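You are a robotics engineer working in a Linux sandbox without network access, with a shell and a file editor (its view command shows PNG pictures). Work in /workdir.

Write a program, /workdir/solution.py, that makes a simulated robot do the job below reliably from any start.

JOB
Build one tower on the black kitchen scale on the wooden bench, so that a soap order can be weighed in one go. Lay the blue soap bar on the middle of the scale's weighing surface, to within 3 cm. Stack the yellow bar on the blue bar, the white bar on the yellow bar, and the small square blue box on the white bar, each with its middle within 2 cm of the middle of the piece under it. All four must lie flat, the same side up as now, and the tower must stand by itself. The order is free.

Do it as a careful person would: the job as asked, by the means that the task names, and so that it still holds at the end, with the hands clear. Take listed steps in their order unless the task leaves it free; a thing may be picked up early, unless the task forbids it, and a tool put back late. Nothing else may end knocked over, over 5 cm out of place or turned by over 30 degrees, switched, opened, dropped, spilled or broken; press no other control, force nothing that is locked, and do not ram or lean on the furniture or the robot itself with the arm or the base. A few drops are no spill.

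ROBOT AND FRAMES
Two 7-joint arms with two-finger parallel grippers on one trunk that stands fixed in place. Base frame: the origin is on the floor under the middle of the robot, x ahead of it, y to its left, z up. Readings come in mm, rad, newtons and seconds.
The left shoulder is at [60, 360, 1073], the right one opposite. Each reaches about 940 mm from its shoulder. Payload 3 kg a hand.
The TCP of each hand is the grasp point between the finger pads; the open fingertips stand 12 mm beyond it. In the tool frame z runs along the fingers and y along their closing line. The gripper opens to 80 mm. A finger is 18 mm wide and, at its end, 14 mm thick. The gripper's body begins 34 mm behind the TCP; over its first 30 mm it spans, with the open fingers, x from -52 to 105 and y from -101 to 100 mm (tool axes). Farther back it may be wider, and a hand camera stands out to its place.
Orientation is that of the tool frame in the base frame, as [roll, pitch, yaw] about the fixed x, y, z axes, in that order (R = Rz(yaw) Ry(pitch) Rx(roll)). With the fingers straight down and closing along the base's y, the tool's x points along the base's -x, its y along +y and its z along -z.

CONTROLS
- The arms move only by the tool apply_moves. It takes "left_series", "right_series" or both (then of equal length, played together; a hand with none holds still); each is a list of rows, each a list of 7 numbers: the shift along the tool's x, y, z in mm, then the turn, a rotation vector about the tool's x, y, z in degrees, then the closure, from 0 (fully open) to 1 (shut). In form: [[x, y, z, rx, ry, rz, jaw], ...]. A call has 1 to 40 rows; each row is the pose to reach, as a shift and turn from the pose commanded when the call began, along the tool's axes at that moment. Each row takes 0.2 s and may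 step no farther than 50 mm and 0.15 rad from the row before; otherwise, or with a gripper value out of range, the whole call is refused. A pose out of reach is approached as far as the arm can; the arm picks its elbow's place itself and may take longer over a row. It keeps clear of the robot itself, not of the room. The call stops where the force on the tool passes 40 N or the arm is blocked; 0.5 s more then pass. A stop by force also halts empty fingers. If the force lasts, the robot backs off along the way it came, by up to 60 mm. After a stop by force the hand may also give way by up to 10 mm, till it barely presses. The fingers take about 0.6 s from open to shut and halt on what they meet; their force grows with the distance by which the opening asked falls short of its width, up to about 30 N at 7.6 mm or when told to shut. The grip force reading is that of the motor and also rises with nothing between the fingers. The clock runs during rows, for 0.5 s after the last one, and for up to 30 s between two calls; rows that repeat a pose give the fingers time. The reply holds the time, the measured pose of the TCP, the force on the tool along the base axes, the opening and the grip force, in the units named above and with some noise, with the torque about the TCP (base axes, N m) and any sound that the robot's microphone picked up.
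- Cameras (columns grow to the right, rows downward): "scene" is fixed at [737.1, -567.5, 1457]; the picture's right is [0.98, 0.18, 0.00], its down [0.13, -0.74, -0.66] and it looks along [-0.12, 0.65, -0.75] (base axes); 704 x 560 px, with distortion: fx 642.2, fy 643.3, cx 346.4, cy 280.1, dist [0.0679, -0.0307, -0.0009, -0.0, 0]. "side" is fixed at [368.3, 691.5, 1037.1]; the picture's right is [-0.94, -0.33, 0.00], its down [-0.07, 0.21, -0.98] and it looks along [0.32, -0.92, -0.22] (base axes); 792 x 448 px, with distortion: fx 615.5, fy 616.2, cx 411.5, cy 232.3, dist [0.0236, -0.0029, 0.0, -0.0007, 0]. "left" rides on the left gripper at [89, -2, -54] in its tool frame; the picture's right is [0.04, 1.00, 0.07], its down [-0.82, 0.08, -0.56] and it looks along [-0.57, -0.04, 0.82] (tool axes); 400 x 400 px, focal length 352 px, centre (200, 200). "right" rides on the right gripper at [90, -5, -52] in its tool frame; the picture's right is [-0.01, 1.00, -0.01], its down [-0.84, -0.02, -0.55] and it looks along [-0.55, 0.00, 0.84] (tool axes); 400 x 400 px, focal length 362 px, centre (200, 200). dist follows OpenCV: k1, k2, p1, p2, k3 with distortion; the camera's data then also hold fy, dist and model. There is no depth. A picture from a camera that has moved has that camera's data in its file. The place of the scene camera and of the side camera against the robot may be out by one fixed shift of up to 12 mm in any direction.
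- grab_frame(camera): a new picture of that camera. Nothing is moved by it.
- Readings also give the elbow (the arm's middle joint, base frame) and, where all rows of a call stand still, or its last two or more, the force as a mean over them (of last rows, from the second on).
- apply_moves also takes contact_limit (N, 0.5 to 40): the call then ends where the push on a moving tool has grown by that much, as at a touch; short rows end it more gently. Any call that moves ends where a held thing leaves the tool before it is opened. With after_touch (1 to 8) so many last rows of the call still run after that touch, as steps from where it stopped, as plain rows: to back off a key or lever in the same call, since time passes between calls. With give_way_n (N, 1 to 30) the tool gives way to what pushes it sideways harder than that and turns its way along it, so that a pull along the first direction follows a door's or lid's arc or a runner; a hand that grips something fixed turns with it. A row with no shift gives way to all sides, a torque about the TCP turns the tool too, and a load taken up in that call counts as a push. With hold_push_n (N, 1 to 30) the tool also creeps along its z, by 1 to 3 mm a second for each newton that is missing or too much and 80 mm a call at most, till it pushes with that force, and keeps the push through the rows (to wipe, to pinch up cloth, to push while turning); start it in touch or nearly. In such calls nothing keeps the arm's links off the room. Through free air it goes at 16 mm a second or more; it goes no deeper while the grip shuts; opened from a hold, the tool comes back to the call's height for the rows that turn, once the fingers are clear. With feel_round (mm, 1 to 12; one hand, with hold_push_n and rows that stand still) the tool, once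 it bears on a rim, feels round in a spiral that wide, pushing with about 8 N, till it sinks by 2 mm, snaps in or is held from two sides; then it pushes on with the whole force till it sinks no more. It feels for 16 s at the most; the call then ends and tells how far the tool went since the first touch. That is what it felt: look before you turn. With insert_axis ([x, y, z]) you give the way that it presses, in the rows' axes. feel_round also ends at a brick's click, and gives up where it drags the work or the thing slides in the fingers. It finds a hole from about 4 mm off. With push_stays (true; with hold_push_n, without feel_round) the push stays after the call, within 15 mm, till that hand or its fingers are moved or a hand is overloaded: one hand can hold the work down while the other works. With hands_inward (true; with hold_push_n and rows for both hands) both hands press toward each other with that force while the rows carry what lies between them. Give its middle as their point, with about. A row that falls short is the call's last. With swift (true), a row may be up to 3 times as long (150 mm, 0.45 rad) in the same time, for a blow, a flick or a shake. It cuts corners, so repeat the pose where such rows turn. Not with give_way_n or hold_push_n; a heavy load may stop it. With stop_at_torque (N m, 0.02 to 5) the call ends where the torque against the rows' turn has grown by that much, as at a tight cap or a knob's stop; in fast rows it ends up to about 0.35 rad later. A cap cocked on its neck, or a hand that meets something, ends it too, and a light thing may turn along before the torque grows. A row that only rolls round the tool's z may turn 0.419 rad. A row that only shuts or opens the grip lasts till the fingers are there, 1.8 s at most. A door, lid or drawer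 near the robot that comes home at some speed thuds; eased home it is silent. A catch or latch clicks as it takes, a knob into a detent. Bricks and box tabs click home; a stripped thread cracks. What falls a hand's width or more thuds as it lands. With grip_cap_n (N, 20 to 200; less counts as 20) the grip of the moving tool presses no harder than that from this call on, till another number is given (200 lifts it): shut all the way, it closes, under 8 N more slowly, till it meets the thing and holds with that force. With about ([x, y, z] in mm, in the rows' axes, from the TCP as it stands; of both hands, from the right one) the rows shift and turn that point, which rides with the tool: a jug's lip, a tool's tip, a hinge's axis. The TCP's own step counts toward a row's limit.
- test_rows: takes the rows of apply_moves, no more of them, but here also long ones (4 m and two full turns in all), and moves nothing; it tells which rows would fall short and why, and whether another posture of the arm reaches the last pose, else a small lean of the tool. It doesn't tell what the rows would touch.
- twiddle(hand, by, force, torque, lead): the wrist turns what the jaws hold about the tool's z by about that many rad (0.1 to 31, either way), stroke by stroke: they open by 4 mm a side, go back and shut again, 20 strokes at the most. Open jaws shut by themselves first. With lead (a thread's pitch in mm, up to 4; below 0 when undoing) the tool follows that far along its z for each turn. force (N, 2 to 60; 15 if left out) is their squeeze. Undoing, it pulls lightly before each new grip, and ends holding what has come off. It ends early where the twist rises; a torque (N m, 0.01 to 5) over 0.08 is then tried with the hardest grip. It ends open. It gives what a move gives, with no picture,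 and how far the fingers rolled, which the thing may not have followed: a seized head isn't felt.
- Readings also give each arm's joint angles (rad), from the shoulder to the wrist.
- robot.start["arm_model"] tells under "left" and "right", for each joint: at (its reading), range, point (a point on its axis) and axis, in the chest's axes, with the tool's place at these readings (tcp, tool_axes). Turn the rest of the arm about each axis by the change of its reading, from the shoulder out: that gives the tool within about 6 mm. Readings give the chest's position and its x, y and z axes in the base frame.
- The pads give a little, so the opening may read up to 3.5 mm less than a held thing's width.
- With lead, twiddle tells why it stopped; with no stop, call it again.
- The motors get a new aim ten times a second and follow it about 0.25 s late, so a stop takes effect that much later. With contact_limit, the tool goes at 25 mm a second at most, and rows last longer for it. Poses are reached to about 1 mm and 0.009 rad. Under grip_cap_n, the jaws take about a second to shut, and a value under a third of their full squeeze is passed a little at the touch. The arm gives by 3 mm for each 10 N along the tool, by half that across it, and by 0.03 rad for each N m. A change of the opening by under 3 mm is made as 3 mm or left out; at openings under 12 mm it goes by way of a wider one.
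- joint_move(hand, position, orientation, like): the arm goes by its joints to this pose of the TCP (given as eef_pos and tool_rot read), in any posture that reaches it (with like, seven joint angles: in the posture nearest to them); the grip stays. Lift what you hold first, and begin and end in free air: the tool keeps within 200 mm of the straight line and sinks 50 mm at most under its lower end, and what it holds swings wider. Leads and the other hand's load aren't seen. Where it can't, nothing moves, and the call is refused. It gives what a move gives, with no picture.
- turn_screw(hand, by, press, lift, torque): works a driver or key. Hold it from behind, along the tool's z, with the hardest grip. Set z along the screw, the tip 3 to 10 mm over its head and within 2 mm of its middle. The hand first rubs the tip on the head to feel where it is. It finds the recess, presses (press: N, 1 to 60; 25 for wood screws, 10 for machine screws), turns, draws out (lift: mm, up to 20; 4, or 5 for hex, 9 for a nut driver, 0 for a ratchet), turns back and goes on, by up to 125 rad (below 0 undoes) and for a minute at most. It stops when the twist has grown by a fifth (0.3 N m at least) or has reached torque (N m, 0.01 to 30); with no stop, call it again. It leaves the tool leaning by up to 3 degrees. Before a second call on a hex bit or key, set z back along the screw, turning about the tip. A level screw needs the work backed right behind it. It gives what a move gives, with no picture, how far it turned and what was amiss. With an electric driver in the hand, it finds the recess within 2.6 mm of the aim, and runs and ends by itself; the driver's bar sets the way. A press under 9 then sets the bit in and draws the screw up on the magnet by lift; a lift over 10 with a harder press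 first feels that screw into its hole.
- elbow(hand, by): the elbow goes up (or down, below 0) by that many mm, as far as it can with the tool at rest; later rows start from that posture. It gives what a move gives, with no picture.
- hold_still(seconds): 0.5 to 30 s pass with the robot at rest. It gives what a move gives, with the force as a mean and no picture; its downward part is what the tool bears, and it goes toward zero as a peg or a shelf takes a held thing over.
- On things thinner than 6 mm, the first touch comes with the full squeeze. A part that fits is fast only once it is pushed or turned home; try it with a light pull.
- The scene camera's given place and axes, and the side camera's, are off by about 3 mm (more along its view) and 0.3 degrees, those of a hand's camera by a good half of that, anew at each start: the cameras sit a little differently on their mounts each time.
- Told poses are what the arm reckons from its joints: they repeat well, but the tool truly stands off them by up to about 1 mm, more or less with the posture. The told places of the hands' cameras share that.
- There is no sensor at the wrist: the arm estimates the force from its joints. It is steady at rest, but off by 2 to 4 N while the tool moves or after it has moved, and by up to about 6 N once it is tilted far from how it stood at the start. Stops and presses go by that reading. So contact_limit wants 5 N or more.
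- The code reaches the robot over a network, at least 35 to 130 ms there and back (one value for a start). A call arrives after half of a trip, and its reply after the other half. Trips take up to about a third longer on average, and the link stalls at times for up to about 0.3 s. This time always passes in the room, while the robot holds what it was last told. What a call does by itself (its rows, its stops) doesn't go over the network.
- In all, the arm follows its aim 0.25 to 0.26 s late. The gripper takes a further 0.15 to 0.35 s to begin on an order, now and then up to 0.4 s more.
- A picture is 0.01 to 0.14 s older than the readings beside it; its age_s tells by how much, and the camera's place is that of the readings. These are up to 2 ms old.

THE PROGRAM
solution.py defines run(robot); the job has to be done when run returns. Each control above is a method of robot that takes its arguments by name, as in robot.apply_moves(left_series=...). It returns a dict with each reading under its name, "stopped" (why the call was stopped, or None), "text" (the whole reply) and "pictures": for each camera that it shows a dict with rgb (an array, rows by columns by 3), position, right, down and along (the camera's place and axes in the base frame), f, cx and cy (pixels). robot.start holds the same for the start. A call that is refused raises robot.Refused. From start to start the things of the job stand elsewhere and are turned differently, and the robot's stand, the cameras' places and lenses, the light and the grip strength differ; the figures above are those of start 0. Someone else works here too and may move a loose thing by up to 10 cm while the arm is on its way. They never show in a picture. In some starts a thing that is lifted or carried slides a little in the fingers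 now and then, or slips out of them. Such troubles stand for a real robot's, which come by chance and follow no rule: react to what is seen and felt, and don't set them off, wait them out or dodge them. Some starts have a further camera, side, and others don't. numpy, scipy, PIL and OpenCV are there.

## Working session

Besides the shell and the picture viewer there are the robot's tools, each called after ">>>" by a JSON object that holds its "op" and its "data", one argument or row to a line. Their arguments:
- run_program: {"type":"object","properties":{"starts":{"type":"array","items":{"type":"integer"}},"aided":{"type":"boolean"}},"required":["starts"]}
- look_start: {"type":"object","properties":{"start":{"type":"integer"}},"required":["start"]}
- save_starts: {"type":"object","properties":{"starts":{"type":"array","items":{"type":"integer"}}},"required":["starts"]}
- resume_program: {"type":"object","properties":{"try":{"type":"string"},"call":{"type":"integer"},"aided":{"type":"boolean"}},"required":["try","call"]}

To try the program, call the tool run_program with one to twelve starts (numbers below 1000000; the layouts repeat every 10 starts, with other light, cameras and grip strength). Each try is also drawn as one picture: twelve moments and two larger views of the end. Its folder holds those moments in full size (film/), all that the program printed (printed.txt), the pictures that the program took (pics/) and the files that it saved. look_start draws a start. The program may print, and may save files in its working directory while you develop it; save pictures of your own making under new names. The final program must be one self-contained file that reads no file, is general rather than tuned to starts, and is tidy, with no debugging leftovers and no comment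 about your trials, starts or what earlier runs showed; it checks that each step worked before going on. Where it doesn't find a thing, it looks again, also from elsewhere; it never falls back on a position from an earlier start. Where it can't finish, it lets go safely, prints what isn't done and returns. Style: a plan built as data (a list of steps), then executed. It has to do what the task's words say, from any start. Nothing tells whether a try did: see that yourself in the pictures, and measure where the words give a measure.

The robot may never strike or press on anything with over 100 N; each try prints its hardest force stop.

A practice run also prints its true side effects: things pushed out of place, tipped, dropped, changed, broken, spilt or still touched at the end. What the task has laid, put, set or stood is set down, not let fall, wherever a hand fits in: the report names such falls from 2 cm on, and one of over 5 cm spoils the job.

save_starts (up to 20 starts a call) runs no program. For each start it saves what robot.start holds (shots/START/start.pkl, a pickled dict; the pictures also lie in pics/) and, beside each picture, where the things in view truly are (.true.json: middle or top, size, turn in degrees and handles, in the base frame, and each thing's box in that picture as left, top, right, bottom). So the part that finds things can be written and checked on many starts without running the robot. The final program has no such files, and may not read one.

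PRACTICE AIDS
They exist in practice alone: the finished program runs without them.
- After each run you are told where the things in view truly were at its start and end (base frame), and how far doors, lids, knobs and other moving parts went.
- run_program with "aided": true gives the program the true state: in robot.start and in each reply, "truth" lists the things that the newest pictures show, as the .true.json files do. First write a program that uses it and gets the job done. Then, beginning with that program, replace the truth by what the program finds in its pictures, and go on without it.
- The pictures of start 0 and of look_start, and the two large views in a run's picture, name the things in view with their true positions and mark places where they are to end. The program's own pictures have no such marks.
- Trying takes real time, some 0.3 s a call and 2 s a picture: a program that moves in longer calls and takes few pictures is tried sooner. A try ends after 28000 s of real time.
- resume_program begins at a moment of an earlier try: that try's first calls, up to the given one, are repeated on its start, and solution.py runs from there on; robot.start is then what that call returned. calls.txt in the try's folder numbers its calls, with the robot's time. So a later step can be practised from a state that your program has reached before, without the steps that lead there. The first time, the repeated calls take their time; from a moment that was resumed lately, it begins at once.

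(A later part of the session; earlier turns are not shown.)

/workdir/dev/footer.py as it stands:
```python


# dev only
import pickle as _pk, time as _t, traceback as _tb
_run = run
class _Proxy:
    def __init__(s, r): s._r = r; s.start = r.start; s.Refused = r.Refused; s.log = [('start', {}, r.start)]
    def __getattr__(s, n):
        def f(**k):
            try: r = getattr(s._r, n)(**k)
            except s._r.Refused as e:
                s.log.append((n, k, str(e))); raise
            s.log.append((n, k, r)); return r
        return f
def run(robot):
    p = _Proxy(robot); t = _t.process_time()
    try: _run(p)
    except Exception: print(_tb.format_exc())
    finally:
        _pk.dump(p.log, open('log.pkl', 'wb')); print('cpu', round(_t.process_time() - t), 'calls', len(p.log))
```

View /workdir/dev/z.png

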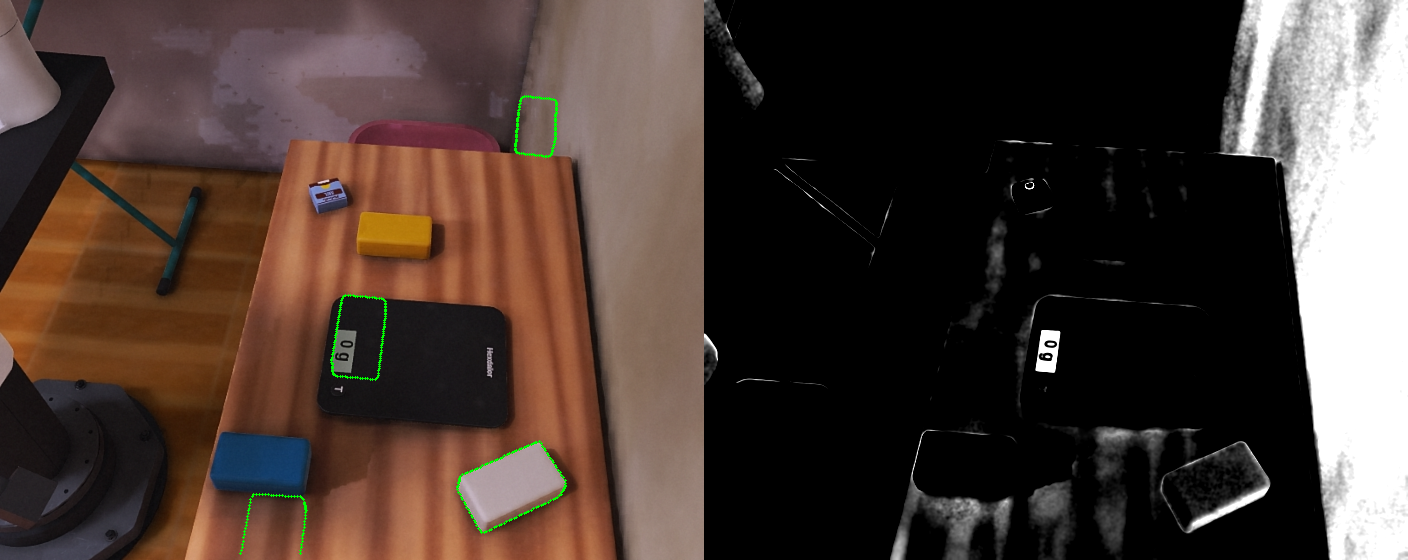

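```bash
cd /workdir; wc -l src/*.py; cat build.sh; cat src/a_head.py; cat src/b_see.py
```

```text
   15 src/a_head.py
  399 src/b_see.py
  219 src/c_arm.py
  113 src/d_plan.py
  331 src/e_job.py
 1077 total
#!/bin/bash
cd /workdir; cat src/a_head.py src/b_see.py src/c_arm.py src/d_plan.py src/e_job.py > dev/sol.py
cp dev/sol.py solution.py
[ "$1" = dev ] && cat dev/footer.py >> solution.py
python3 -c "import ast;ast.parse(open('solution.py').read())" && wc -l solution.py
"""Stack three soap bars and a small box into one tower on the kitchen scale.

Things are found by colour and located by fitting the outline of a rounded block to the pictures.
Each piece is checked before it is gripped, while it is held and after it has been set down.
Lengths are in mm and angles in degrees, in the robot's base frame.
"""
import itertools
from collections import Counter
from dataclasses import dataclass, replace
from functools import lru_cache, partial

import cv2
import numpy as np
from scipy.spatial.transform import Rotation

# ---------------------------------------------------------------------------- shapes


@dataclass(frozen=True)
class Kind:
    """What a thing is like. The size is nominal; the fit adjusts it to the pictures."""
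    label: str
    size: tuple
    rounding: tuple
    fill: float = 0.6
    symmetry: int = 180
    grip_cap: float = 40.0


KINDS = {
    "scale": Kind("kitchen scale", (220, 170, 18), (20, 20, 2)),
    "blue": Kind("blue bar", (100, 55, 36), (5, 5, 5)),
    "yellow": Kind("yellow bar", (100, 55, 36), (5, 5, 5)),
    "white": Kind("white bar", (100, 55, 36), (5, 5, 5)),
    "box": Kind("blue box", (45, 45, 20), (1, 1, 1), fill=0.25, symmetry=90, grip_cap=20.0),
}
UP = np.array([0.0, 0.0, 1.0])
SIGNS = np.array(list(itertools.product((-1.0, 1.0), repeat=3)))
OCTANT = np.array([d for d in itertools.product((0.0, 1.0), repeat=3) if any(d)])
OCTANT /= np.linalg.norm(OCTANT, axis=1, keepdims=True)


def turn(axis, degrees):
    """The rotation about the x, y or z axis."""
    return cv2.Rodrigues(np.eye(3)["xyz".index(axis)] * np.radians(degrees))[0]


def wrap(angle, period=360):
    return (angle + period / 2) % period - period / 2


def ramp(value, zero, one):
    return np.clip((value - zero) / (one - zero), 0, 1)


def grid(xs, ys, z=0.0):
    """Points on a level plane, as an array of len(xs) by len(ys) by 3."""
    x, y = np.meshgrid(xs, ys, indexing="ij")
    return np.stack([x, y, np.full(x.shape, float(z))], -1)


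@dataclass(frozen=True, eq=False)
class Block:
    """A thing's size and pose; the columns of rot are its length, width and height axes."""
    name: str
    size: np.ndarray
    centre: np.ndarray
    rot: np.ndarray

    @property
    def yaw(self):
        axis = self.rot[:, 0] if abs(self.rot[2, 0]) < 0.8 else self.rot[:, 2]
        return float(np.degrees(np.arctan2(axis[1], axis[0])))

    @property
    def tilt(self):
        return float(np.degrees(np.arccos(min(1.0, abs(self.rot[2, 2])))))

    @property
    def height(self):
        return float(np.abs(self.rot[2]) @ self.size)

    @property
    def top(self):
        return self.centre[2] + self.height / 2

    @property
    def foot(self):
        return self.centre[2] - self.height / 2

    def local(self, points):
        return (points - self.centre) @ self.rot

    def world(self, points):
        return points @ self.rot.T + self.centre

    def widened(self, by):
        return replace(self, size=self.size + (2 * by, 2 * by, 0))

    def apart(self, other):
        """The level distance between the two blocks' middles."""
        return float(np.linalg.norm((self.centre - other.centre)[:2]))

    def surface(self):
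        """Points whose convex hull is the block with its edges rounded."""
        rounding = np.array(KINDS[self.name].rounding)
        corner = self.size / 2 - rounding + OCTANT * rounding
        return self.world((SIGNS[:, None] * corner).reshape(-1, 3))

    def distance(self, points):
        """How far the points are from the block; below 0 inside it."""
        out = np.abs(self.local(points)) - self.size / 2
        return np.linalg.norm(np.maximum(out, 0), axis=-1) + np.minimum(out.max(-1), 0)

    def covers(self, point, margin=0.0):
        """Whether the point lies over or under the block."""
        return self.distance(np.array([point[0], point[1], self.centre[2]])) < margin

    def hides(self, eye, points):
        """Which of the points are hidden behind the block from the eye."""
        start = self.local(eye)
        ray = self.local(points) - start
        ray = np.where(np.abs(ray) < 1e-9, 1e-9, ray)
        a, b = (-self.size / 2 - start) / ray, (self.size / 2 - start) / ray
        enter, leave = np.minimum(a, b).max(-1), np.maximum(a, b).min(-1)
        return (enter < leave) & (leave > 0) & (enter < 0.995)


# ---------------------------------------------------------------------------- seeing


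class View:
    """One picture with its camera, and how much each pixel looks like each thing."""

    def __init__(self, picture, blockers=()):
        self.eye = np.array(picture["position"], float)
        self.axes = np.array([picture["right"], picture["down"], picture["along"]], float)
        self.focal = np.array([picture["f"], picture.get("fy", picture["f"])])
        self.middle = np.array([picture["cx"], picture["cy"]]) - 0.5
        self.dist = picture.get("dist", np.zeros(5))
        self.blockers = list(blockers)
        rgb = cv2.GaussianBlur(np.asarray(picture["rgb"], np.float32), (0, 0), 1.0)
        logs = np.log(rgb + 12)
        self.colour = np.dstack([logs[..., 1] - logs[..., 0], logs[..., 2] - logs[..., 1], rgb.max(-1)])
        self.maps, self.telling = {}, {}

    def rays(self, points):
        """The points' undistorted picture coordinates and their depths."""
        local = (points - self.eye) @ self.axes.T
        depth = np.maximum(local[..., 2:], 5.0)
        return local[..., :2] / depth, depth[..., 0]

    def project(self, points):
        x, y = np.moveaxis(self.rays(points)[0], -1, 0)
        k1, k2, p1, p2, k3 = self.dist
        r = np.minimum(x * x + y * y, 1.0)
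        gain = 1 + r * (k1 + r * (k2 + r * k3))
        bent = [x * gain + 2 * p1 * x * y + p2 * (r + 2 * x * x), y * gain + p1 * (r + 2 * y * y) + 2 * p2 * x * y]
        return np.stack(bent, -1) * self.focal + self.middle

    def sees(self, points, others=(), border=3):
        pixels = self.project(points)
        seen = ((pixels > border) & (pixels < np.array(self.colour.shape[1::-1]) - 1 - border)).all(-1)
        for block in (*self.blockers, *others):
            seen &= ~block.hides(self.eye, points)
        return seen

    @staticmethod
    def read(image, pixels):
        """The image's values at a two-dimensional array of pixel positions."""
        return cv2.remap(image, pixels.astype(np.float32), None, cv2.INTER_LINEAR, borderMode=cv2.BORDER_REPLICATE)

    def colours_at(self, points, others):
        """The colours at those points of a grid that can be seen."""
        return self.read(self.colour, self.project(points))[self.sees(points, others)]

    def wood_colour(self, bench_points, others):
        """The bench's typical colour in this picture, or None if too little of it shows."""
        colours = self.colours_at(bench_points, others)
        green, blue, level = colours.T
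        colours = colours[(green < -0.1) & (blue < -0.25) & (blue > -1.15) & (level > 35)]
        if len(colours) < 60:
            return None
        wood = np.median(colours, 0)
        for radius in (0.25, 0.15):
            near = np.linalg.norm(colours[:, :2] - wood[:2], axis=1) < radius
            wood = np.median(colours[near], 0) if near.any() else wood
        return wood

    def classify(self, wood, things):
        """Rate the pixels from 0 to 1 for each thing, by their colour against that of the wood."""
        green, blue, level = np.moveaxis(self.colour, -1, 0)
        paler = green - wood[0] + blue - wood[1]
        light = level / wood[2]
        violet = blue - 0.5 * np.minimum(green, 0)
        # In warm light the box's sides are grey: still cooler than the wood or the white bar.
        warm = wood[1] + 0.2
        for bar in (thing for thing in things if thing.name == "white"):
            top = bar.world(grid(np.linspace(-0.4, 0.4, 15), np.linspace(-0.35, 0.35, 9), 0.5) * bar.size)
            colours = self.colours_at(top, [thing for thing in things if thing is not bar])
            if len(colours) > 10:
                warm = max(warm, np.median(colours[:, 1]))
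        bluish = ramp(blue - warm, 0.08, 0.2) * ramp(green - blue, 0.16, 0.06)
        dark_red = ramp(blue - wood[1] - 1.3 * (green - wood[0]), 0.12, 0.28) * ramp(green - wood[0], 0.12, 0.04)
        maps = {
            "wood": ramp(np.hypot(green - wood[0], blue - wood[1]), 0.24, 0.14) * ramp(light, 0.25, 0.4),
            "scale": ramp(light, 0.62, 0.38) * ramp(paler, 0.12, 0.3) * ramp(green + blue, 0.35, 0.15),
            "blue": ramp(green + 0.5 * blue, 0.02, 0.26),
            "yellow": ramp(wood[1] - blue + 0.5 * (green - wood[0]), 0.07, 0.3) * ramp(green - wood[0], -0.4, -0.25),
            "white": ramp(paler, 0.1, 0.32) * ramp(violet, 0.08, 0.0) * ramp(green, 0.25, 0.12) * ramp(light, 0.4, 0.6),
            "box": np.maximum(bluish * np.maximum(ramp(light, 0.3, 0.5), ramp(np.hypot(green, blue), 0.1, 0.18)),
                              dark_red * ramp(light, 0.9, 0.7)),
        }
        self.maps = {name: image.astype(np.float32) for name, image in maps.items()}
        # The box is printed in dark red and light blue; only the blue tells it from other things.
        light_blue = maps["box"] * ramp(violet, -0.03, 0.06) * ramp(green, -0.22, -0.1) * ramp(light, 0.3, 0.55)
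        self.telling = dict(self.maps, box=light_blue.astype(np.float32))
        return self

    def outline(self, block, others):
        """Visible points round the block's silhouette, their outward normals, and the visible share."""
        surface = block.surface()
        flat = self.rays(surface)[0]
        hull = cv2.convexHull(flat.astype(np.float32), returnPoints=False).ravel()
        loop = np.append(hull, hull[0])
        run = np.append(0, np.cumsum(np.linalg.norm(np.diff(surface[loop], axis=0), axis=1)))
        at = (np.arange(120) + 0.5) * run[-1] / 120
        points = np.stack([np.interp(at, run, column) for column in surface[loop].T], -1)
        along = np.diff(flat[loop], axis=0)[np.searchsorted(run, at) - 1]
        normals = along[:, ::-1] * (1, -1) / (np.linalg.norm(along, axis=1, keepdims=True) + 1e-12)
        normals *= np.sign(((self.rays(points)[0] - flat.mean(0)) * normals).sum(-1, keepdims=True))
        seen = self.sees(points, others)
        return points[seen], normals[seen], seen.mean()

    def edges(self, name, points, normals, reach):
        """How many pixels out along each normal the thing's colour ends, and how clearly."""
        pixels = self.project(points)
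        span = int(np.clip(reach * self.focal[0] / np.median(self.rays(points)[1]), 3, 70))
        width = 3 if span < 10 else 5
        steps = np.arange(-span - width, span + width + 1)
        lines = pixels[:, None] + normals[:, None] * steps[:, None]
        sums = np.pad(np.cumsum(self.read(self.maps[name], lines), axis=1), ((0, 0), (1, 0)))
        i = np.arange(width, width + 2 * span + 1)
        inside, outside = (sums[:, i] - sums[:, i - width]) / width, (sums[:, i + width + 1] - sums[:, i + 1]) / width
        colours = self.read(self.colour, lines)
        colours[..., 2] = 0.6 * np.log(colours[..., 2] + 12)
        change = np.linalg.norm(colours[:, i + 1] - colours[:, i - 1], axis=-1)
        # A sharp change of colour counts too, unless the thing's colour goes on beyond it.
        grain = np.percentile(change, 25)
        clarity = inside - outside + 0.5 * ramp(change, 0.015 + grain, 0.08 + 2 * grain) * (1 - outside)
        best = np.argmax(clarity * (1 - 0.25 * (steps[i] / span) ** 2), axis=1)
        near = (change ** 2 + 1e-9) * (np.abs(steps[i] - steps[i][best, None]) <= 2)
        return near @ steps[i] / near.sum(1), clarity[np.arange(len(best)), best]

    def match(self, block, others):
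        """How well the picture bears the block out, from 0 to 1, and how much of its outline shows."""
        points, normals, share = self.outline(block, others)
        if len(points) < 12:
            return 0.0, share
        offset, clarity = self.edges(block.name, points, normals, 3)
        slack = np.maximum(1.8, 1.5 * self.focal[0] / self.rays(points)[1])
        support = np.mean((np.abs(offset) < slack) & (clarity > 0.25))
        inner = block.centre + (points - block.centre) * np.array([0.9, 0.7, 0.45])[:, None, None]
        fill = self.read(self.telling[block.name], self.project(inner))[self.sees(inner, others)]
        full = KINDS[block.name].fill
        return float(support * ramp(fill.mean(), full / 3, full)) if len(fill) else 0.0, share

    def bench_around(self, block, others):
        """The share of the block's surroundings that is bench, scale or another known thing."""
        points, normals, _ = self.outline(block, others)
        if not len(points):
            return 0.0
        ring = points + 12 * normals @ self.axes[:2]
        ground = self.maps["wood"] if block.name == "scale" else np.maximum(self.maps["wood"], self.maps["scale"])
        known = np.zeros(len(ring), bool)
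        for other in others:
            known |= other.hides(self.eye, self.eye + 2 * (ring - self.eye))
        return float(np.maximum(self.read(ground, self.project(ring[None]))[0], known).mean())


@dataclass(frozen=True)
class Freedom:
    """How far a fit may take a block from its first guess: shifts, turns and shares of its size."""
    shift: tuple
    turn: tuple
    size: float = 0.0


SLIDING = Freedom((100, 100, 0), (0, 0, 60))
SIZING = Freedom((100, 100, 0), (0, 0, 60), 0.02)
FLOATING = Freedom((100, 100, 40), (0, 0, 60))
TUMBLED = Freedom((100, 100, 30), (25, 25, 60))
GOOD_MATCH, FOUND_MATCH, FAIR_MATCH = 0.75, 0.55, 0.4


def fit(block, views, others=(), freedom=SLIDING, reaches=(14, 14, 9, 6, 3, 3)):
    """Move the block till its outline lies on the edges in the views. Returns it and its match."""
    spread = np.concatenate([freedom.shift, np.radians(freedom.turn), np.full(2, freedom.size)])
    moved = np.zeros(8)
    for reach in reaches:
        slopes, offsets, weights = [], [], []
        for view in views:
            points, normals, _ = view.outline(block, others)
            if len(points) < 12:
                continue
            offset, clarity = view.edges(block.name, points, normals, reach)
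            flat, depth = view.rays(points)
            pull = normals @ view.axes[:2] - (normals * flat).sum(-1, keepdims=True) * view.axes[2]
            pull *= (view.focal[0] / depth)[:, None]
            growth = (pull @ block.rot * block.local(points))[:, :2]
            slopes.append(np.hstack([pull, np.cross(points - block.centre, pull), growth]) * spread)
            offsets.append(offset)
            weights.append(0.15 * ramp(clarity, 0.15, 0.6))
        if not slopes:
            return block, 0.0
        slopes, offsets, weights = np.vstack(slopes), np.concatenate(offsets), np.concatenate(weights)
        step, left = np.zeros(8), np.zeros(len(offsets))
        for _ in range(5):
            usual = max(1.0, 1.5 * float(np.median(np.abs(left))))
            weighted = slopes.T * weights / (1 + (left / usual) ** 2)
            step = np.linalg.solve(weighted @ slopes + np.eye(8), weighted @ offsets - moved)
            left = offsets - slopes @ step
        moved += step
        step = step * spread
        block = replace(block, centre=block.centre + step[:3], rot=cv2.Rodrigues(step[3:6])[0] @ block.rot,
                        size=block.size * np.exp([*step[6:], 0]))
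    rated = [view.match(block, others) for view in views]
    return block, min((match * float(ramp(share, 0.05, 0.25)) for match, share in rated if share > 0), default=0.0)


def polish(block, views, others, freedom):
    """Like fit, but where the result is doubtful it also tries from guesses a little to each side."""
    best = fit(block, views, others, freedom)
    if best[1] < 0.85:
        for nudge in np.array([[1, 0, 0], [-1, 0, 0], [0, 1, 0], [0, -1, 0]]) * 10.0:
            guess = replace(block, centre=best[0].centre + best[0].rot @ nudge, rot=best[0].rot)
            best = max(best, fit(guess, views, others, freedom, (5, 4, 3, 3)), key=lambda f: f[1])
    return best


def recognise(block, view, others):
    """The block itself if the view bears it out or cannot show it, a copy if it has moved a little, else None."""
    near, staying = fit(block, [view], others, reaches=(9, 6, 3, 3))
    staying *= near.apart(block) < 12
    if staying >= 0.9 or view.outline(block, others)[2] < 0.25:
        return block
    moved, match = fit(block, [view], others, reaches=(35, 30, 20, 12, 6, 3))
    if moved.apart(block) >= 12 and match >= max(GOOD_MATCH, staying + 0.15):
        return moved
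    return block if staying >= FAIR_MATCH else None


def blobs(view, name, size, others, support, level):
    """The places over the support, at this level, where the picture shows most of a thing's colour, best first."""
    cell = 4.0
    xs, ys = (np.arange(-extent, extent, cell) for extent in support.size[:2] / 2 + 100)
    plane = support.world(grid(xs, ys, level - support.centre[2]))
    top = (view.read(view.telling[name], view.project(plane)) * view.sees(plane, others)).astype(np.float32)
    sigma = np.sqrt(size[0] * size[1]) / 3.5 / cell
    inner, outer = (cv2.GaussianBlur(top, (0, 0), s, borderType=cv2.BORDER_CONSTANT) for s in (sigma, 2.5 * sigma))
    response = inner - outer
    peaks = (response == cv2.dilate(response, np.ones((9, 9)))) & (response > 0.08)
    return [place for place in plane[peaks][np.argsort(-response[peaks])] if support.covers(place, 20)]


def search(name, view, others, support, freedom=SLIDING, rest=np.eye(3)):
    """Look for a thing that rests on the support. Returns the fits with their matches."""
    size = np.array(KINDS[name].size, float)
    found = []
    for place in blobs(view, name, size, others, support, support.top + np.abs(rest[2]) @ size / 2)[:4]:
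        yaws = range(0, KINDS[name].symmetry if rest[2, 2] > 0.5 else 180, 30)
        guesses = [Block(name, size, place, turn("z", yaw) @ rest) for yaw in yaws]
        rough = max((fit(guess, [view], others, reaches=(25, 18, 12, 6)) for guess in guesses), key=lambda f: f[1])
        block, match = polish(rough[0], [view], others, freedom)
        shown = ramp(view.outline(block, others)[2], 0.25, 0.7) * ramp(view.bench_around(block, others), 0.05, 0.35)
        if support.covers(block.centre, 10):
            found.append((block, match * float(shown)))
    return found


def face_display(scale, views, others):
    """The scale with its length axis pointing from the pale display towards the weighing surface."""
    patch = grid(np.linspace(0.33, 0.40, 6), np.linspace(-0.12, 0.12, 12), 0.5) * scale.size
    lead = 0.0
    for view in views:
        back, front = (view.colours_at(scale.world(patch * (end, 1, 1)), others)[:, 2] for end in (-1, 1))
        if min(len(back), len(front)) > 20:
            lead += np.log((np.median(back) + 12) / (np.median(front) + 12))
    towards = lead if lead else scale.rot[0, 0]
    return scale if towards > 0 else replace(scale, rot=turn("z", 180) @ scale.rot)


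def find_bench(view, scale, area):
    """The part of the bench top that lies in the area: it ends at the first long, sharp edge behind the scale."""
    middle = np.array([*scale.centre[:2], scale.foot])

    def edge(rot):
        out = np.arange(np.abs(rot[:, 0] @ scale.rot) @ scale.size / 2 + 40, 400, 2.0)
        points = middle + grid(out, np.linspace(-280, 280, 50)) @ rot.T
        colours = view.read(view.colour, view.project(points))
        colours[..., 2] = 0.4 * np.log(colours[..., 2] + 12)
        change = np.linalg.norm(colours[4:] - colours[:-4], axis=-1)
        seen = view.sees(points[2:-2])
        strength = np.array([np.percentile(c[s], 35) if s.sum() > 15 else 0.0 for c, s in zip(change, seen)])
        if strength.max() < 0.09:
            return 0.0, out[-1]
        first = int(np.argmax(strength >= 0.09))
        peak = first + int(np.argmax(strength[first:first + 4]))
        return strength[peak], out[peak + 2]

    rot = max((turn("z", yaw) for yaw in sorted(range(-12, 13), key=abs)), key=lambda rot: edge(rot)[0])
    far, near = edge(rot)[1], middle[0] - area.centre[0] + area.size[0] / 2
    size = np.array([far + near, *area.size[1:]])
    return Block("bench", size, middle + rot @ [(far - near) / 2, 0, -size[2] / 2], rot)
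```

```bash
cd /workdir; cat src/c_arm.py; cat src/d_plan.py
```

```text
# ---------------------------------------------------------------------------- hands and arms

HANDS = ("left", "right")
FULL_OPENING = 80.0


@dataclass(frozen=True, eq=False)
class Pose:
    """The place of the TCP and the tool's axes."""
    at: np.ndarray
    rot: np.ndarray

    def shifted(self, by):
        return Pose(self.at + by, self.rot)

    def back(self, distance):
        return self.shifted(-distance * self.rot[:, 2])

    def at_height(self, z):
        return self.shifted((z - self.at[2]) * UP)

    def turn_to(self, other):
        """The rotation vector, in degrees about the tool's axes, that leads to the other pose."""
        return Rotation.from_matrix(self.rot.T @ other.rot).as_rotvec(degrees=True)

    def towards(self, other, step, angle):
        """Evenly spaced poses on the straight way to the other pose."""
        shift, twist = other.at - self.at, self.turn_to(other)
        count = int(max(np.linalg.norm(shift) / step, np.linalg.norm(twist) / angle)) + 1
        return [Pose(self.at + share * shift, self.rot @ cv2.Rodrigues(np.radians(share * twist))[0])
                for share in np.arange(1, count + 1) / count]

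    def inside(self, block):
        """The block in the tool's frame."""
        return replace(block, centre=(block.centre - self.at) @ self.rot, rot=self.rot.T @ block.rot)

    def outside(self, block):
        """The block, given in the tool's frame, in the base frame."""
        return replace(block, centre=self.rot @ block.centre + self.at, rot=self.rot @ block.rot)


def attitude(heading, lean):
    """Fingers down and leaning towards the heading, with the camera on that side, where it looks straight down."""
    return turn("z", heading) @ turn("y", -lean) @ np.diag([1.0, -1.0, -1.0])


def hand_parts(opening):
    """Fingers, gripper, wrist and camera as blocks in the tool's frame."""
    spans = [((-22, -102, -46), (22, 102, -34)), ((-32, -102, -95), (32, 102, -46)),
             ((-53, -25, -95), (-30, 25, -46)), ((-50, -50, -260), (50, 50, -95)),
             ((30, -12, -92), (80, 12, -68)), ((80, -22, -92), (124, 22, -48))]
    for side in (-1, 1):
        pad = side * opening / 2
        spans += [((-9, pad, -8), (9, pad + side * 14, 12)), ((-11, pad, -34), (11, pad + side * 26, -8))]
    return [Block("hand", np.abs(np.subtract(b, a)), np.add(a, b) / 2, np.eye(3)) for a, b in spans]


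@lru_cache(maxsize=None)
def hand_points(opening):
    """Points that fill the hand, in the tool's frame."""
    points = []
    for part in hand_parts(opening):
        ticks = [np.linspace(-0.5, 0.5, int(extent / 16) + 2) for extent in part.size]
        points.append(part.world(np.array(list(itertools.product(*ticks))) * part.size))
    return np.vstack(points)


def hand_is_clear(poses, opening, obstacles):
    points = np.vstack([hand_points(opening) @ pose.rot.T + pose.at for pose in poses])
    return all(block.distance(points).min() > 2 for block in obstacles)


class Arm:
    """An arm's kinematics, to tell beforehand whether it can follow a way."""

    # The arm waits beside the bench, out of the scene camera's view, with the elbow swung in or out.
    READY = np.array([-0.08, -0.42, 0.0, 2.64, 0.0, 0.92, -3.1])
    SWING = np.array([1.0, 0.0, -1.0, 0.0, -0.55, 0.0, 0.44])

    def __init__(self, model, chest, axes):
        self.zero, self.limits = np.array(model["at"]), np.array(model["range"])
        self.points, self.axes = np.array(model["point"]) @ axes + chest, np.array(model["axis"]) @ axes
        self.axes /= np.linalg.norm(self.axes, axis=1, keepdims=True)
        self.tool = Pose(np.array(model["tcp"]) @ axes + chest, (np.array(model["tool_axes"]) @ axes).T)
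        self.ready = self.forward(self.READY)[0]
        self.postures = [self.solve(self.READY + swing * self.SWING, self.ready, 5)[0]
                         for swing in (0, 0.25, -0.25, 0.5, -0.5, -0.75, 0.75)]

    def forward(self, joints):
        """The tool's pose, the joints' places and the Jacobian (in m and rad)."""
        rot, shift, points, axes = np.eye(3), np.zeros(3), [], []
        for point, axis, angle in zip(self.points, self.axes, joints - self.zero):
            points.append(rot @ point + shift)
            axes.append(rot @ axis)
            swing = cv2.Rodrigues(axes[-1] * angle)[0]
            rot, shift = swing @ rot, swing @ (shift - points[-1]) + points[-1]
        pose, points = Pose(rot @ self.tool.at + shift, rot @ self.tool.rot), np.array(points)
        return pose, points, np.hstack([np.cross(axes, pose.at - points) / 1000, axes]).T

    def solve(self, joints, aim, rounds):
        """The nearest joint angles for the aim, the joints' places, and the strain, which is 1 or less at ease."""
        for _ in range(rounds):
            pose, points, jacobian = self.forward(joints)
            miss = np.concatenate([(aim.at - pose.at) / 1000, cv2.Rodrigues(aim.rot @ pose.rot.T)[0].ravel()])
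            joints = joints + jacobian.T @ np.linalg.solve(jacobian @ jacobian.T + 1e-5 * np.eye(6), miss)
        margin = max(1e-3, np.minimum(joints - self.limits[:, 0], self.limits[:, 1] - joints).min())
        agility = max(1e-3, np.linalg.svd(jacobian, compute_uv=False)[-1])
        return joints, points, max(0.3 / margin, 0.07 / agility, np.linalg.norm(miss) / 0.015)

    def reaches(self, pose):
        """Whether the wrist can get near enough to the pose with the elbow still bent."""
        shoulder, elbow, wrist = self.points[[1, 3, 5]]
        off = (wrist - self.tool.at) @ self.tool.rot
        to = (shoulder - pose.at) @ pose.rot
        stretch = np.hypot(np.hypot(*to[:2]) - np.hypot(*off[:2]), to[2] - off[2])
        return stretch < np.linalg.norm(elbow - shoulder) + np.linalg.norm(wrist - elbow) - 5

    def strain(self, joints, way, obstacles, limit):
        """The worst strain on the way from the ready pose; infinite past the limit or if the forearm meets a thing."""
        worst, forearm = 0.0, []
        for start, end in zip([self.ready, *way], way):
            for aim in start.towards(end, 40, 8):
                joints, points, strain = self.solve(joints, aim, 2)
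                worst = max(worst, strain)
                if worst > limit:
                    return np.inf
                forearm += [points[5], points[6], (points[3] + 2 * points[5]) / 3]
        return worst if all(block.distance(np.array(forearm)).min() > 70 for block in obstacles) else np.inf


class Setback(Exception):
    """Something is not as expected, so the job has to take stock."""


class Body:
    """The two hands, moved on straight ways, with the newest readings."""

    def __init__(self, robot):
        self.robot, self.state = robot, robot.start
        chest, axes = np.array(self.state["chest position"]), np.array(self.state["chest axes"])
        self.arms = {hand: Arm(self.state["arm_model"][hand], chest, axes) for hand in HANDS}
        self.closure = dict.fromkeys(HANDS, 0.0)

    def call(self, control, **arguments):
        try:
            self.state = control(**arguments)
        except self.robot.Refused as refusal:
            raise Setback(f"a move was refused: {refusal}") from refusal

    def pose(self, hand):
        rot = Rotation.from_euler("xyz", self.state[f"{hand}_tool_rot"]).as_matrix()
        return Pose(np.array(self.state[f"{hand}_eef_pos"], float), rot)

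    def gap(self, hand):
        return self.state[f"{hand}_finger_gap"]

    def holds(self, hand):
        return self.closure[hand] == 1 and self.gap(hand) > 12

    def is_at(self, hand, aim):
        pose = self.pose(hand)
        return np.linalg.norm(pose.at - aim.at) < 5 and np.linalg.norm(pose.turn_to(aim)) < 3

    def move(self, hand, aim, step=30, **options):
        """Move towards the aim by so many mm a row. Returns why the move was stopped, or None."""
        path = self.pose(hand).towards(aim, step, 6)
        for first in range(0, len(path), 40):
            here = self.pose(hand)
            rows = [[*((pose.at - here.at) @ here.rot), *here.turn_to(pose), self.closure[hand]]
                    for pose in path[first:first + 40]]
            self.call(self.robot.apply_moves, **{f"{hand}_series": np.array(rows).tolist()}, **options)
            if self.state["stopped"]:
                return self.state["stopped"]
        return None

    def go(self, hand, aim, step=30):
        """Move through free air, and make sure that the hand arrives with what it holds."""
        loaded = self.holds(hand)
        stopped = self.move(hand, aim, step)
        if loaded and not self.holds(hand):
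            raise Setback("the piece slipped out of the fingers")
        if not self.is_at(hand, aim):
            raise Setback(f"the {hand} hand did not arrive: {stopped or 'it fell short'}")

    def feel(self, hand, aim, step=1.5, force=6):
        """Creep towards the aim. Returns whether something was touched; a touch counts if it repeats."""
        last = None
        for _ in range(8):
            if not self.move(hand, aim, step, contact_limit=force):
                return False
            here = self.pose(hand).at
            if last is not None and np.linalg.norm(here - last) < 1.5:
                break
            last = here
        return True

    def set_opening(self, hand, opening, **options):
        self.closure[hand] = float(np.clip(1 - opening / FULL_OPENING, 0, 1))
        row = [0.0] * 6 + [self.closure[hand]]
        self.call(self.robot.apply_moves, **{f"{hand}_series": [row] * 3}, **options)

    def take_posture(self, hand, joints):
        """At the ready pose or near it, bring the arm into this posture."""
        ready = self.arms[hand].ready
        if np.abs(self.state[f"{hand}_joint angles"] - joints).max() > 0.08:
            self.call(self.robot.joint_move, hand=hand, position=ready.at.tolist(), like=joints.tolist(),
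                      orientation=Rotation.from_matrix(ready.rot).as_euler("xyz").tolist())

    def park(self, hand, free_height):
        """Draw the hand back along its fingers to the free height and bring it to the ready pose."""
        arm, pose = self.arms[hand], self.pose(hand)
        if self.is_at(hand, arm.ready):
            return
        if pose.at[2] < free_height:
            self.move(hand, pose.back((free_height - pose.at[2]) / -pose.rot[2, 2]), 20)
        heading = np.degrees(np.arctan2(pose.rot[1, 0], pose.rot[0, 0]))
        self.move(hand, Pose(arm.ready.at, attitude(heading, 0)), 40)
        self.take_posture(hand, arm.postures[0])


# ---------------------------------------------------------------------------- choosing a way

HIGH_LOOK, LOW_LOOK, RETREAT = 170, 60, 110
CARRY_CLEARANCE = 20
LEANS = (20, 15, 25, 10, 30, 35, 40, 45, 0, -10, -20, -30)
WORST_STRAIN = 3.5


@dataclass(frozen=True)
class Grip:
    """How a hand takes a piece: the TCP's height over its foot, its offset ahead, and the room kept from others."""
    hand: str
    heading: float
    lean: float
    height: float
    along: float
    opening: float
    room: float

    @property
    def manner(self):
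        return self.hand, round(self.heading / 45), self.lean

    def pose(self, piece):
        heading = self.heading + wrap(piece.yaw - self.heading, KINDS[piece.name].symmetry)
        offset = turn("z", heading) @ [self.along, 0, self.height - piece.size[2] / 2]
        return Pose(piece.centre + offset, attitude(heading, self.lean))


@dataclass(frozen=True, eq=False)
class Route:
    """The poses that a hand passes from its ready pose on, and the posture to begin in."""
    cost: float
    hand: str
    way: list
    grip: Grip = None
    goal: Block = None
    posture: np.ndarray = None


def easiest(routes, arms, obstacles):
    """Of the routes, given by rising cost, the best once the arm's strain is added; None if none can be followed."""
    best = None
    for route in routes:
        if best and route.cost >= best.cost:
            break
        arm = arms[route.hand]
        for posture in arm.postures:
            limit = min(WORST_STRAIN, 0.8 + (best.cost - route.cost) / 15) if best else WORST_STRAIN
            strain = arm.strain(posture, route.way, obstacles, limit)
            if strain < limit:
                best = replace(route, cost=route.cost + 15 * max(0.0, strain - 0.8), posture=posture)
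    return best


def side_cost(arm, point):
    """Each hand prefers its own side."""
    return abs(point[1] - arm.ready.at[1]) / 30


def look_routes(arms, point, distances):
    """The routes that bring a hand to these distances from the point, by rising cost."""
    routes = []
    for (hand, arm), lean, heading in itertools.product(arms.items(), LEANS[:7], (0, -25, 25)):
        way = [Pose(point, attitude(heading, lean)).back(distance) for distance in distances]
        if all(map(arm.reaches, way)):
            routes.append(Route(abs(lean - 20) + abs(heading) / 3 + side_cost(arm, point), hand, way))
    return sorted(routes, key=lambda route: route.cost)


def grips(arms, piece, failures):
    """The ways to take the piece, with their costs."""
    lowest = min(22.0, piece.size[2] - 2)
    quarters = range(0, 360, KINDS[piece.name].symmetry)
    for hand, quarter, lean, higher, along, (play, room) in itertools.product(
            HANDS, quarters, LEANS, (0, 4, 8, 13), (0, -0.18, 0.18, -0.33, 0.33), ((25, 6), (16, 4), (11, 0))):
        if lowest + higher > piece.size[2] + 4:
            continue
        heading = wrap(piece.yaw + quarter)
        opening = min(FULL_OPENING, round(piece.size[1]) + play)
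        grip = Grip(hand, heading, lean, lowest + higher, along * piece.size[0], opening, room)
        cost = (0.8 * abs(lean - 20) + 0.15 * abs(heading) + 2 * higher + 100 * abs(along) + (25 - play)
                + side_cost(arms[hand], piece.centre) + 12 * failures[piece.name, grip.manner])
        yield cost, grip


def transfer_routes(arms, piece, places, obstacles, carry_level, failures):
    """The routes that carry the piece to one of the places with the hand clear, by rising cost.

    A place is a cost, the point for the middle of the piece's underside, and a heading.
    The obstacles are a function of the grip.
    """
    usable = [(cost, grip) for cost, grip in grips(arms, piece, failures) if arms[grip.hand].reaches(grip.pose(piece))]
    pairs = sorted(itertools.product(usable, enumerate(places)), key=lambda pair: pair[0][0] + pair[1][1][0])
    clear, offered = {}, set()
    for (cost, grip), (number, (place_cost, point, heading)) in pairs:
        if (grip.manner, number) in offered or clear.get(grip) is False:
            continue
        goal = replace(piece, centre=point + piece.size[2] / 2 * UP, rot=turn("z", piece.yaw + heading - grip.heading))
        take, put = grip.pose(piece), replace(grip, heading=heading).pose(goal)
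        if not arms[grip.hand].reaches(put):
            continue
        if grip not in clear:
            poses = [take.back(distance) for distance in (0, 30, LOW_LOOK, HIGH_LOOK)]
            clear[grip] = hand_is_clear(poses, grip.opening, [piece, *obstacles(grip)])
        poses = [put.back(distance) for distance in (0, 30, RETREAT)]
        if clear[grip] and hand_is_clear(poses, grip.opening, obstacles(grip)):
            offered.add((grip.manner, number))
            level = max(carry_level, piece.foot + CARRY_CLEARANCE) + grip.height
            way = [take.back(HIGH_LOOK), take, take.at_height(level), put.at_height(level), put, put.back(RETREAT)]
            yield Route(cost + place_cost, grip.hand, way, grip, goal)
```

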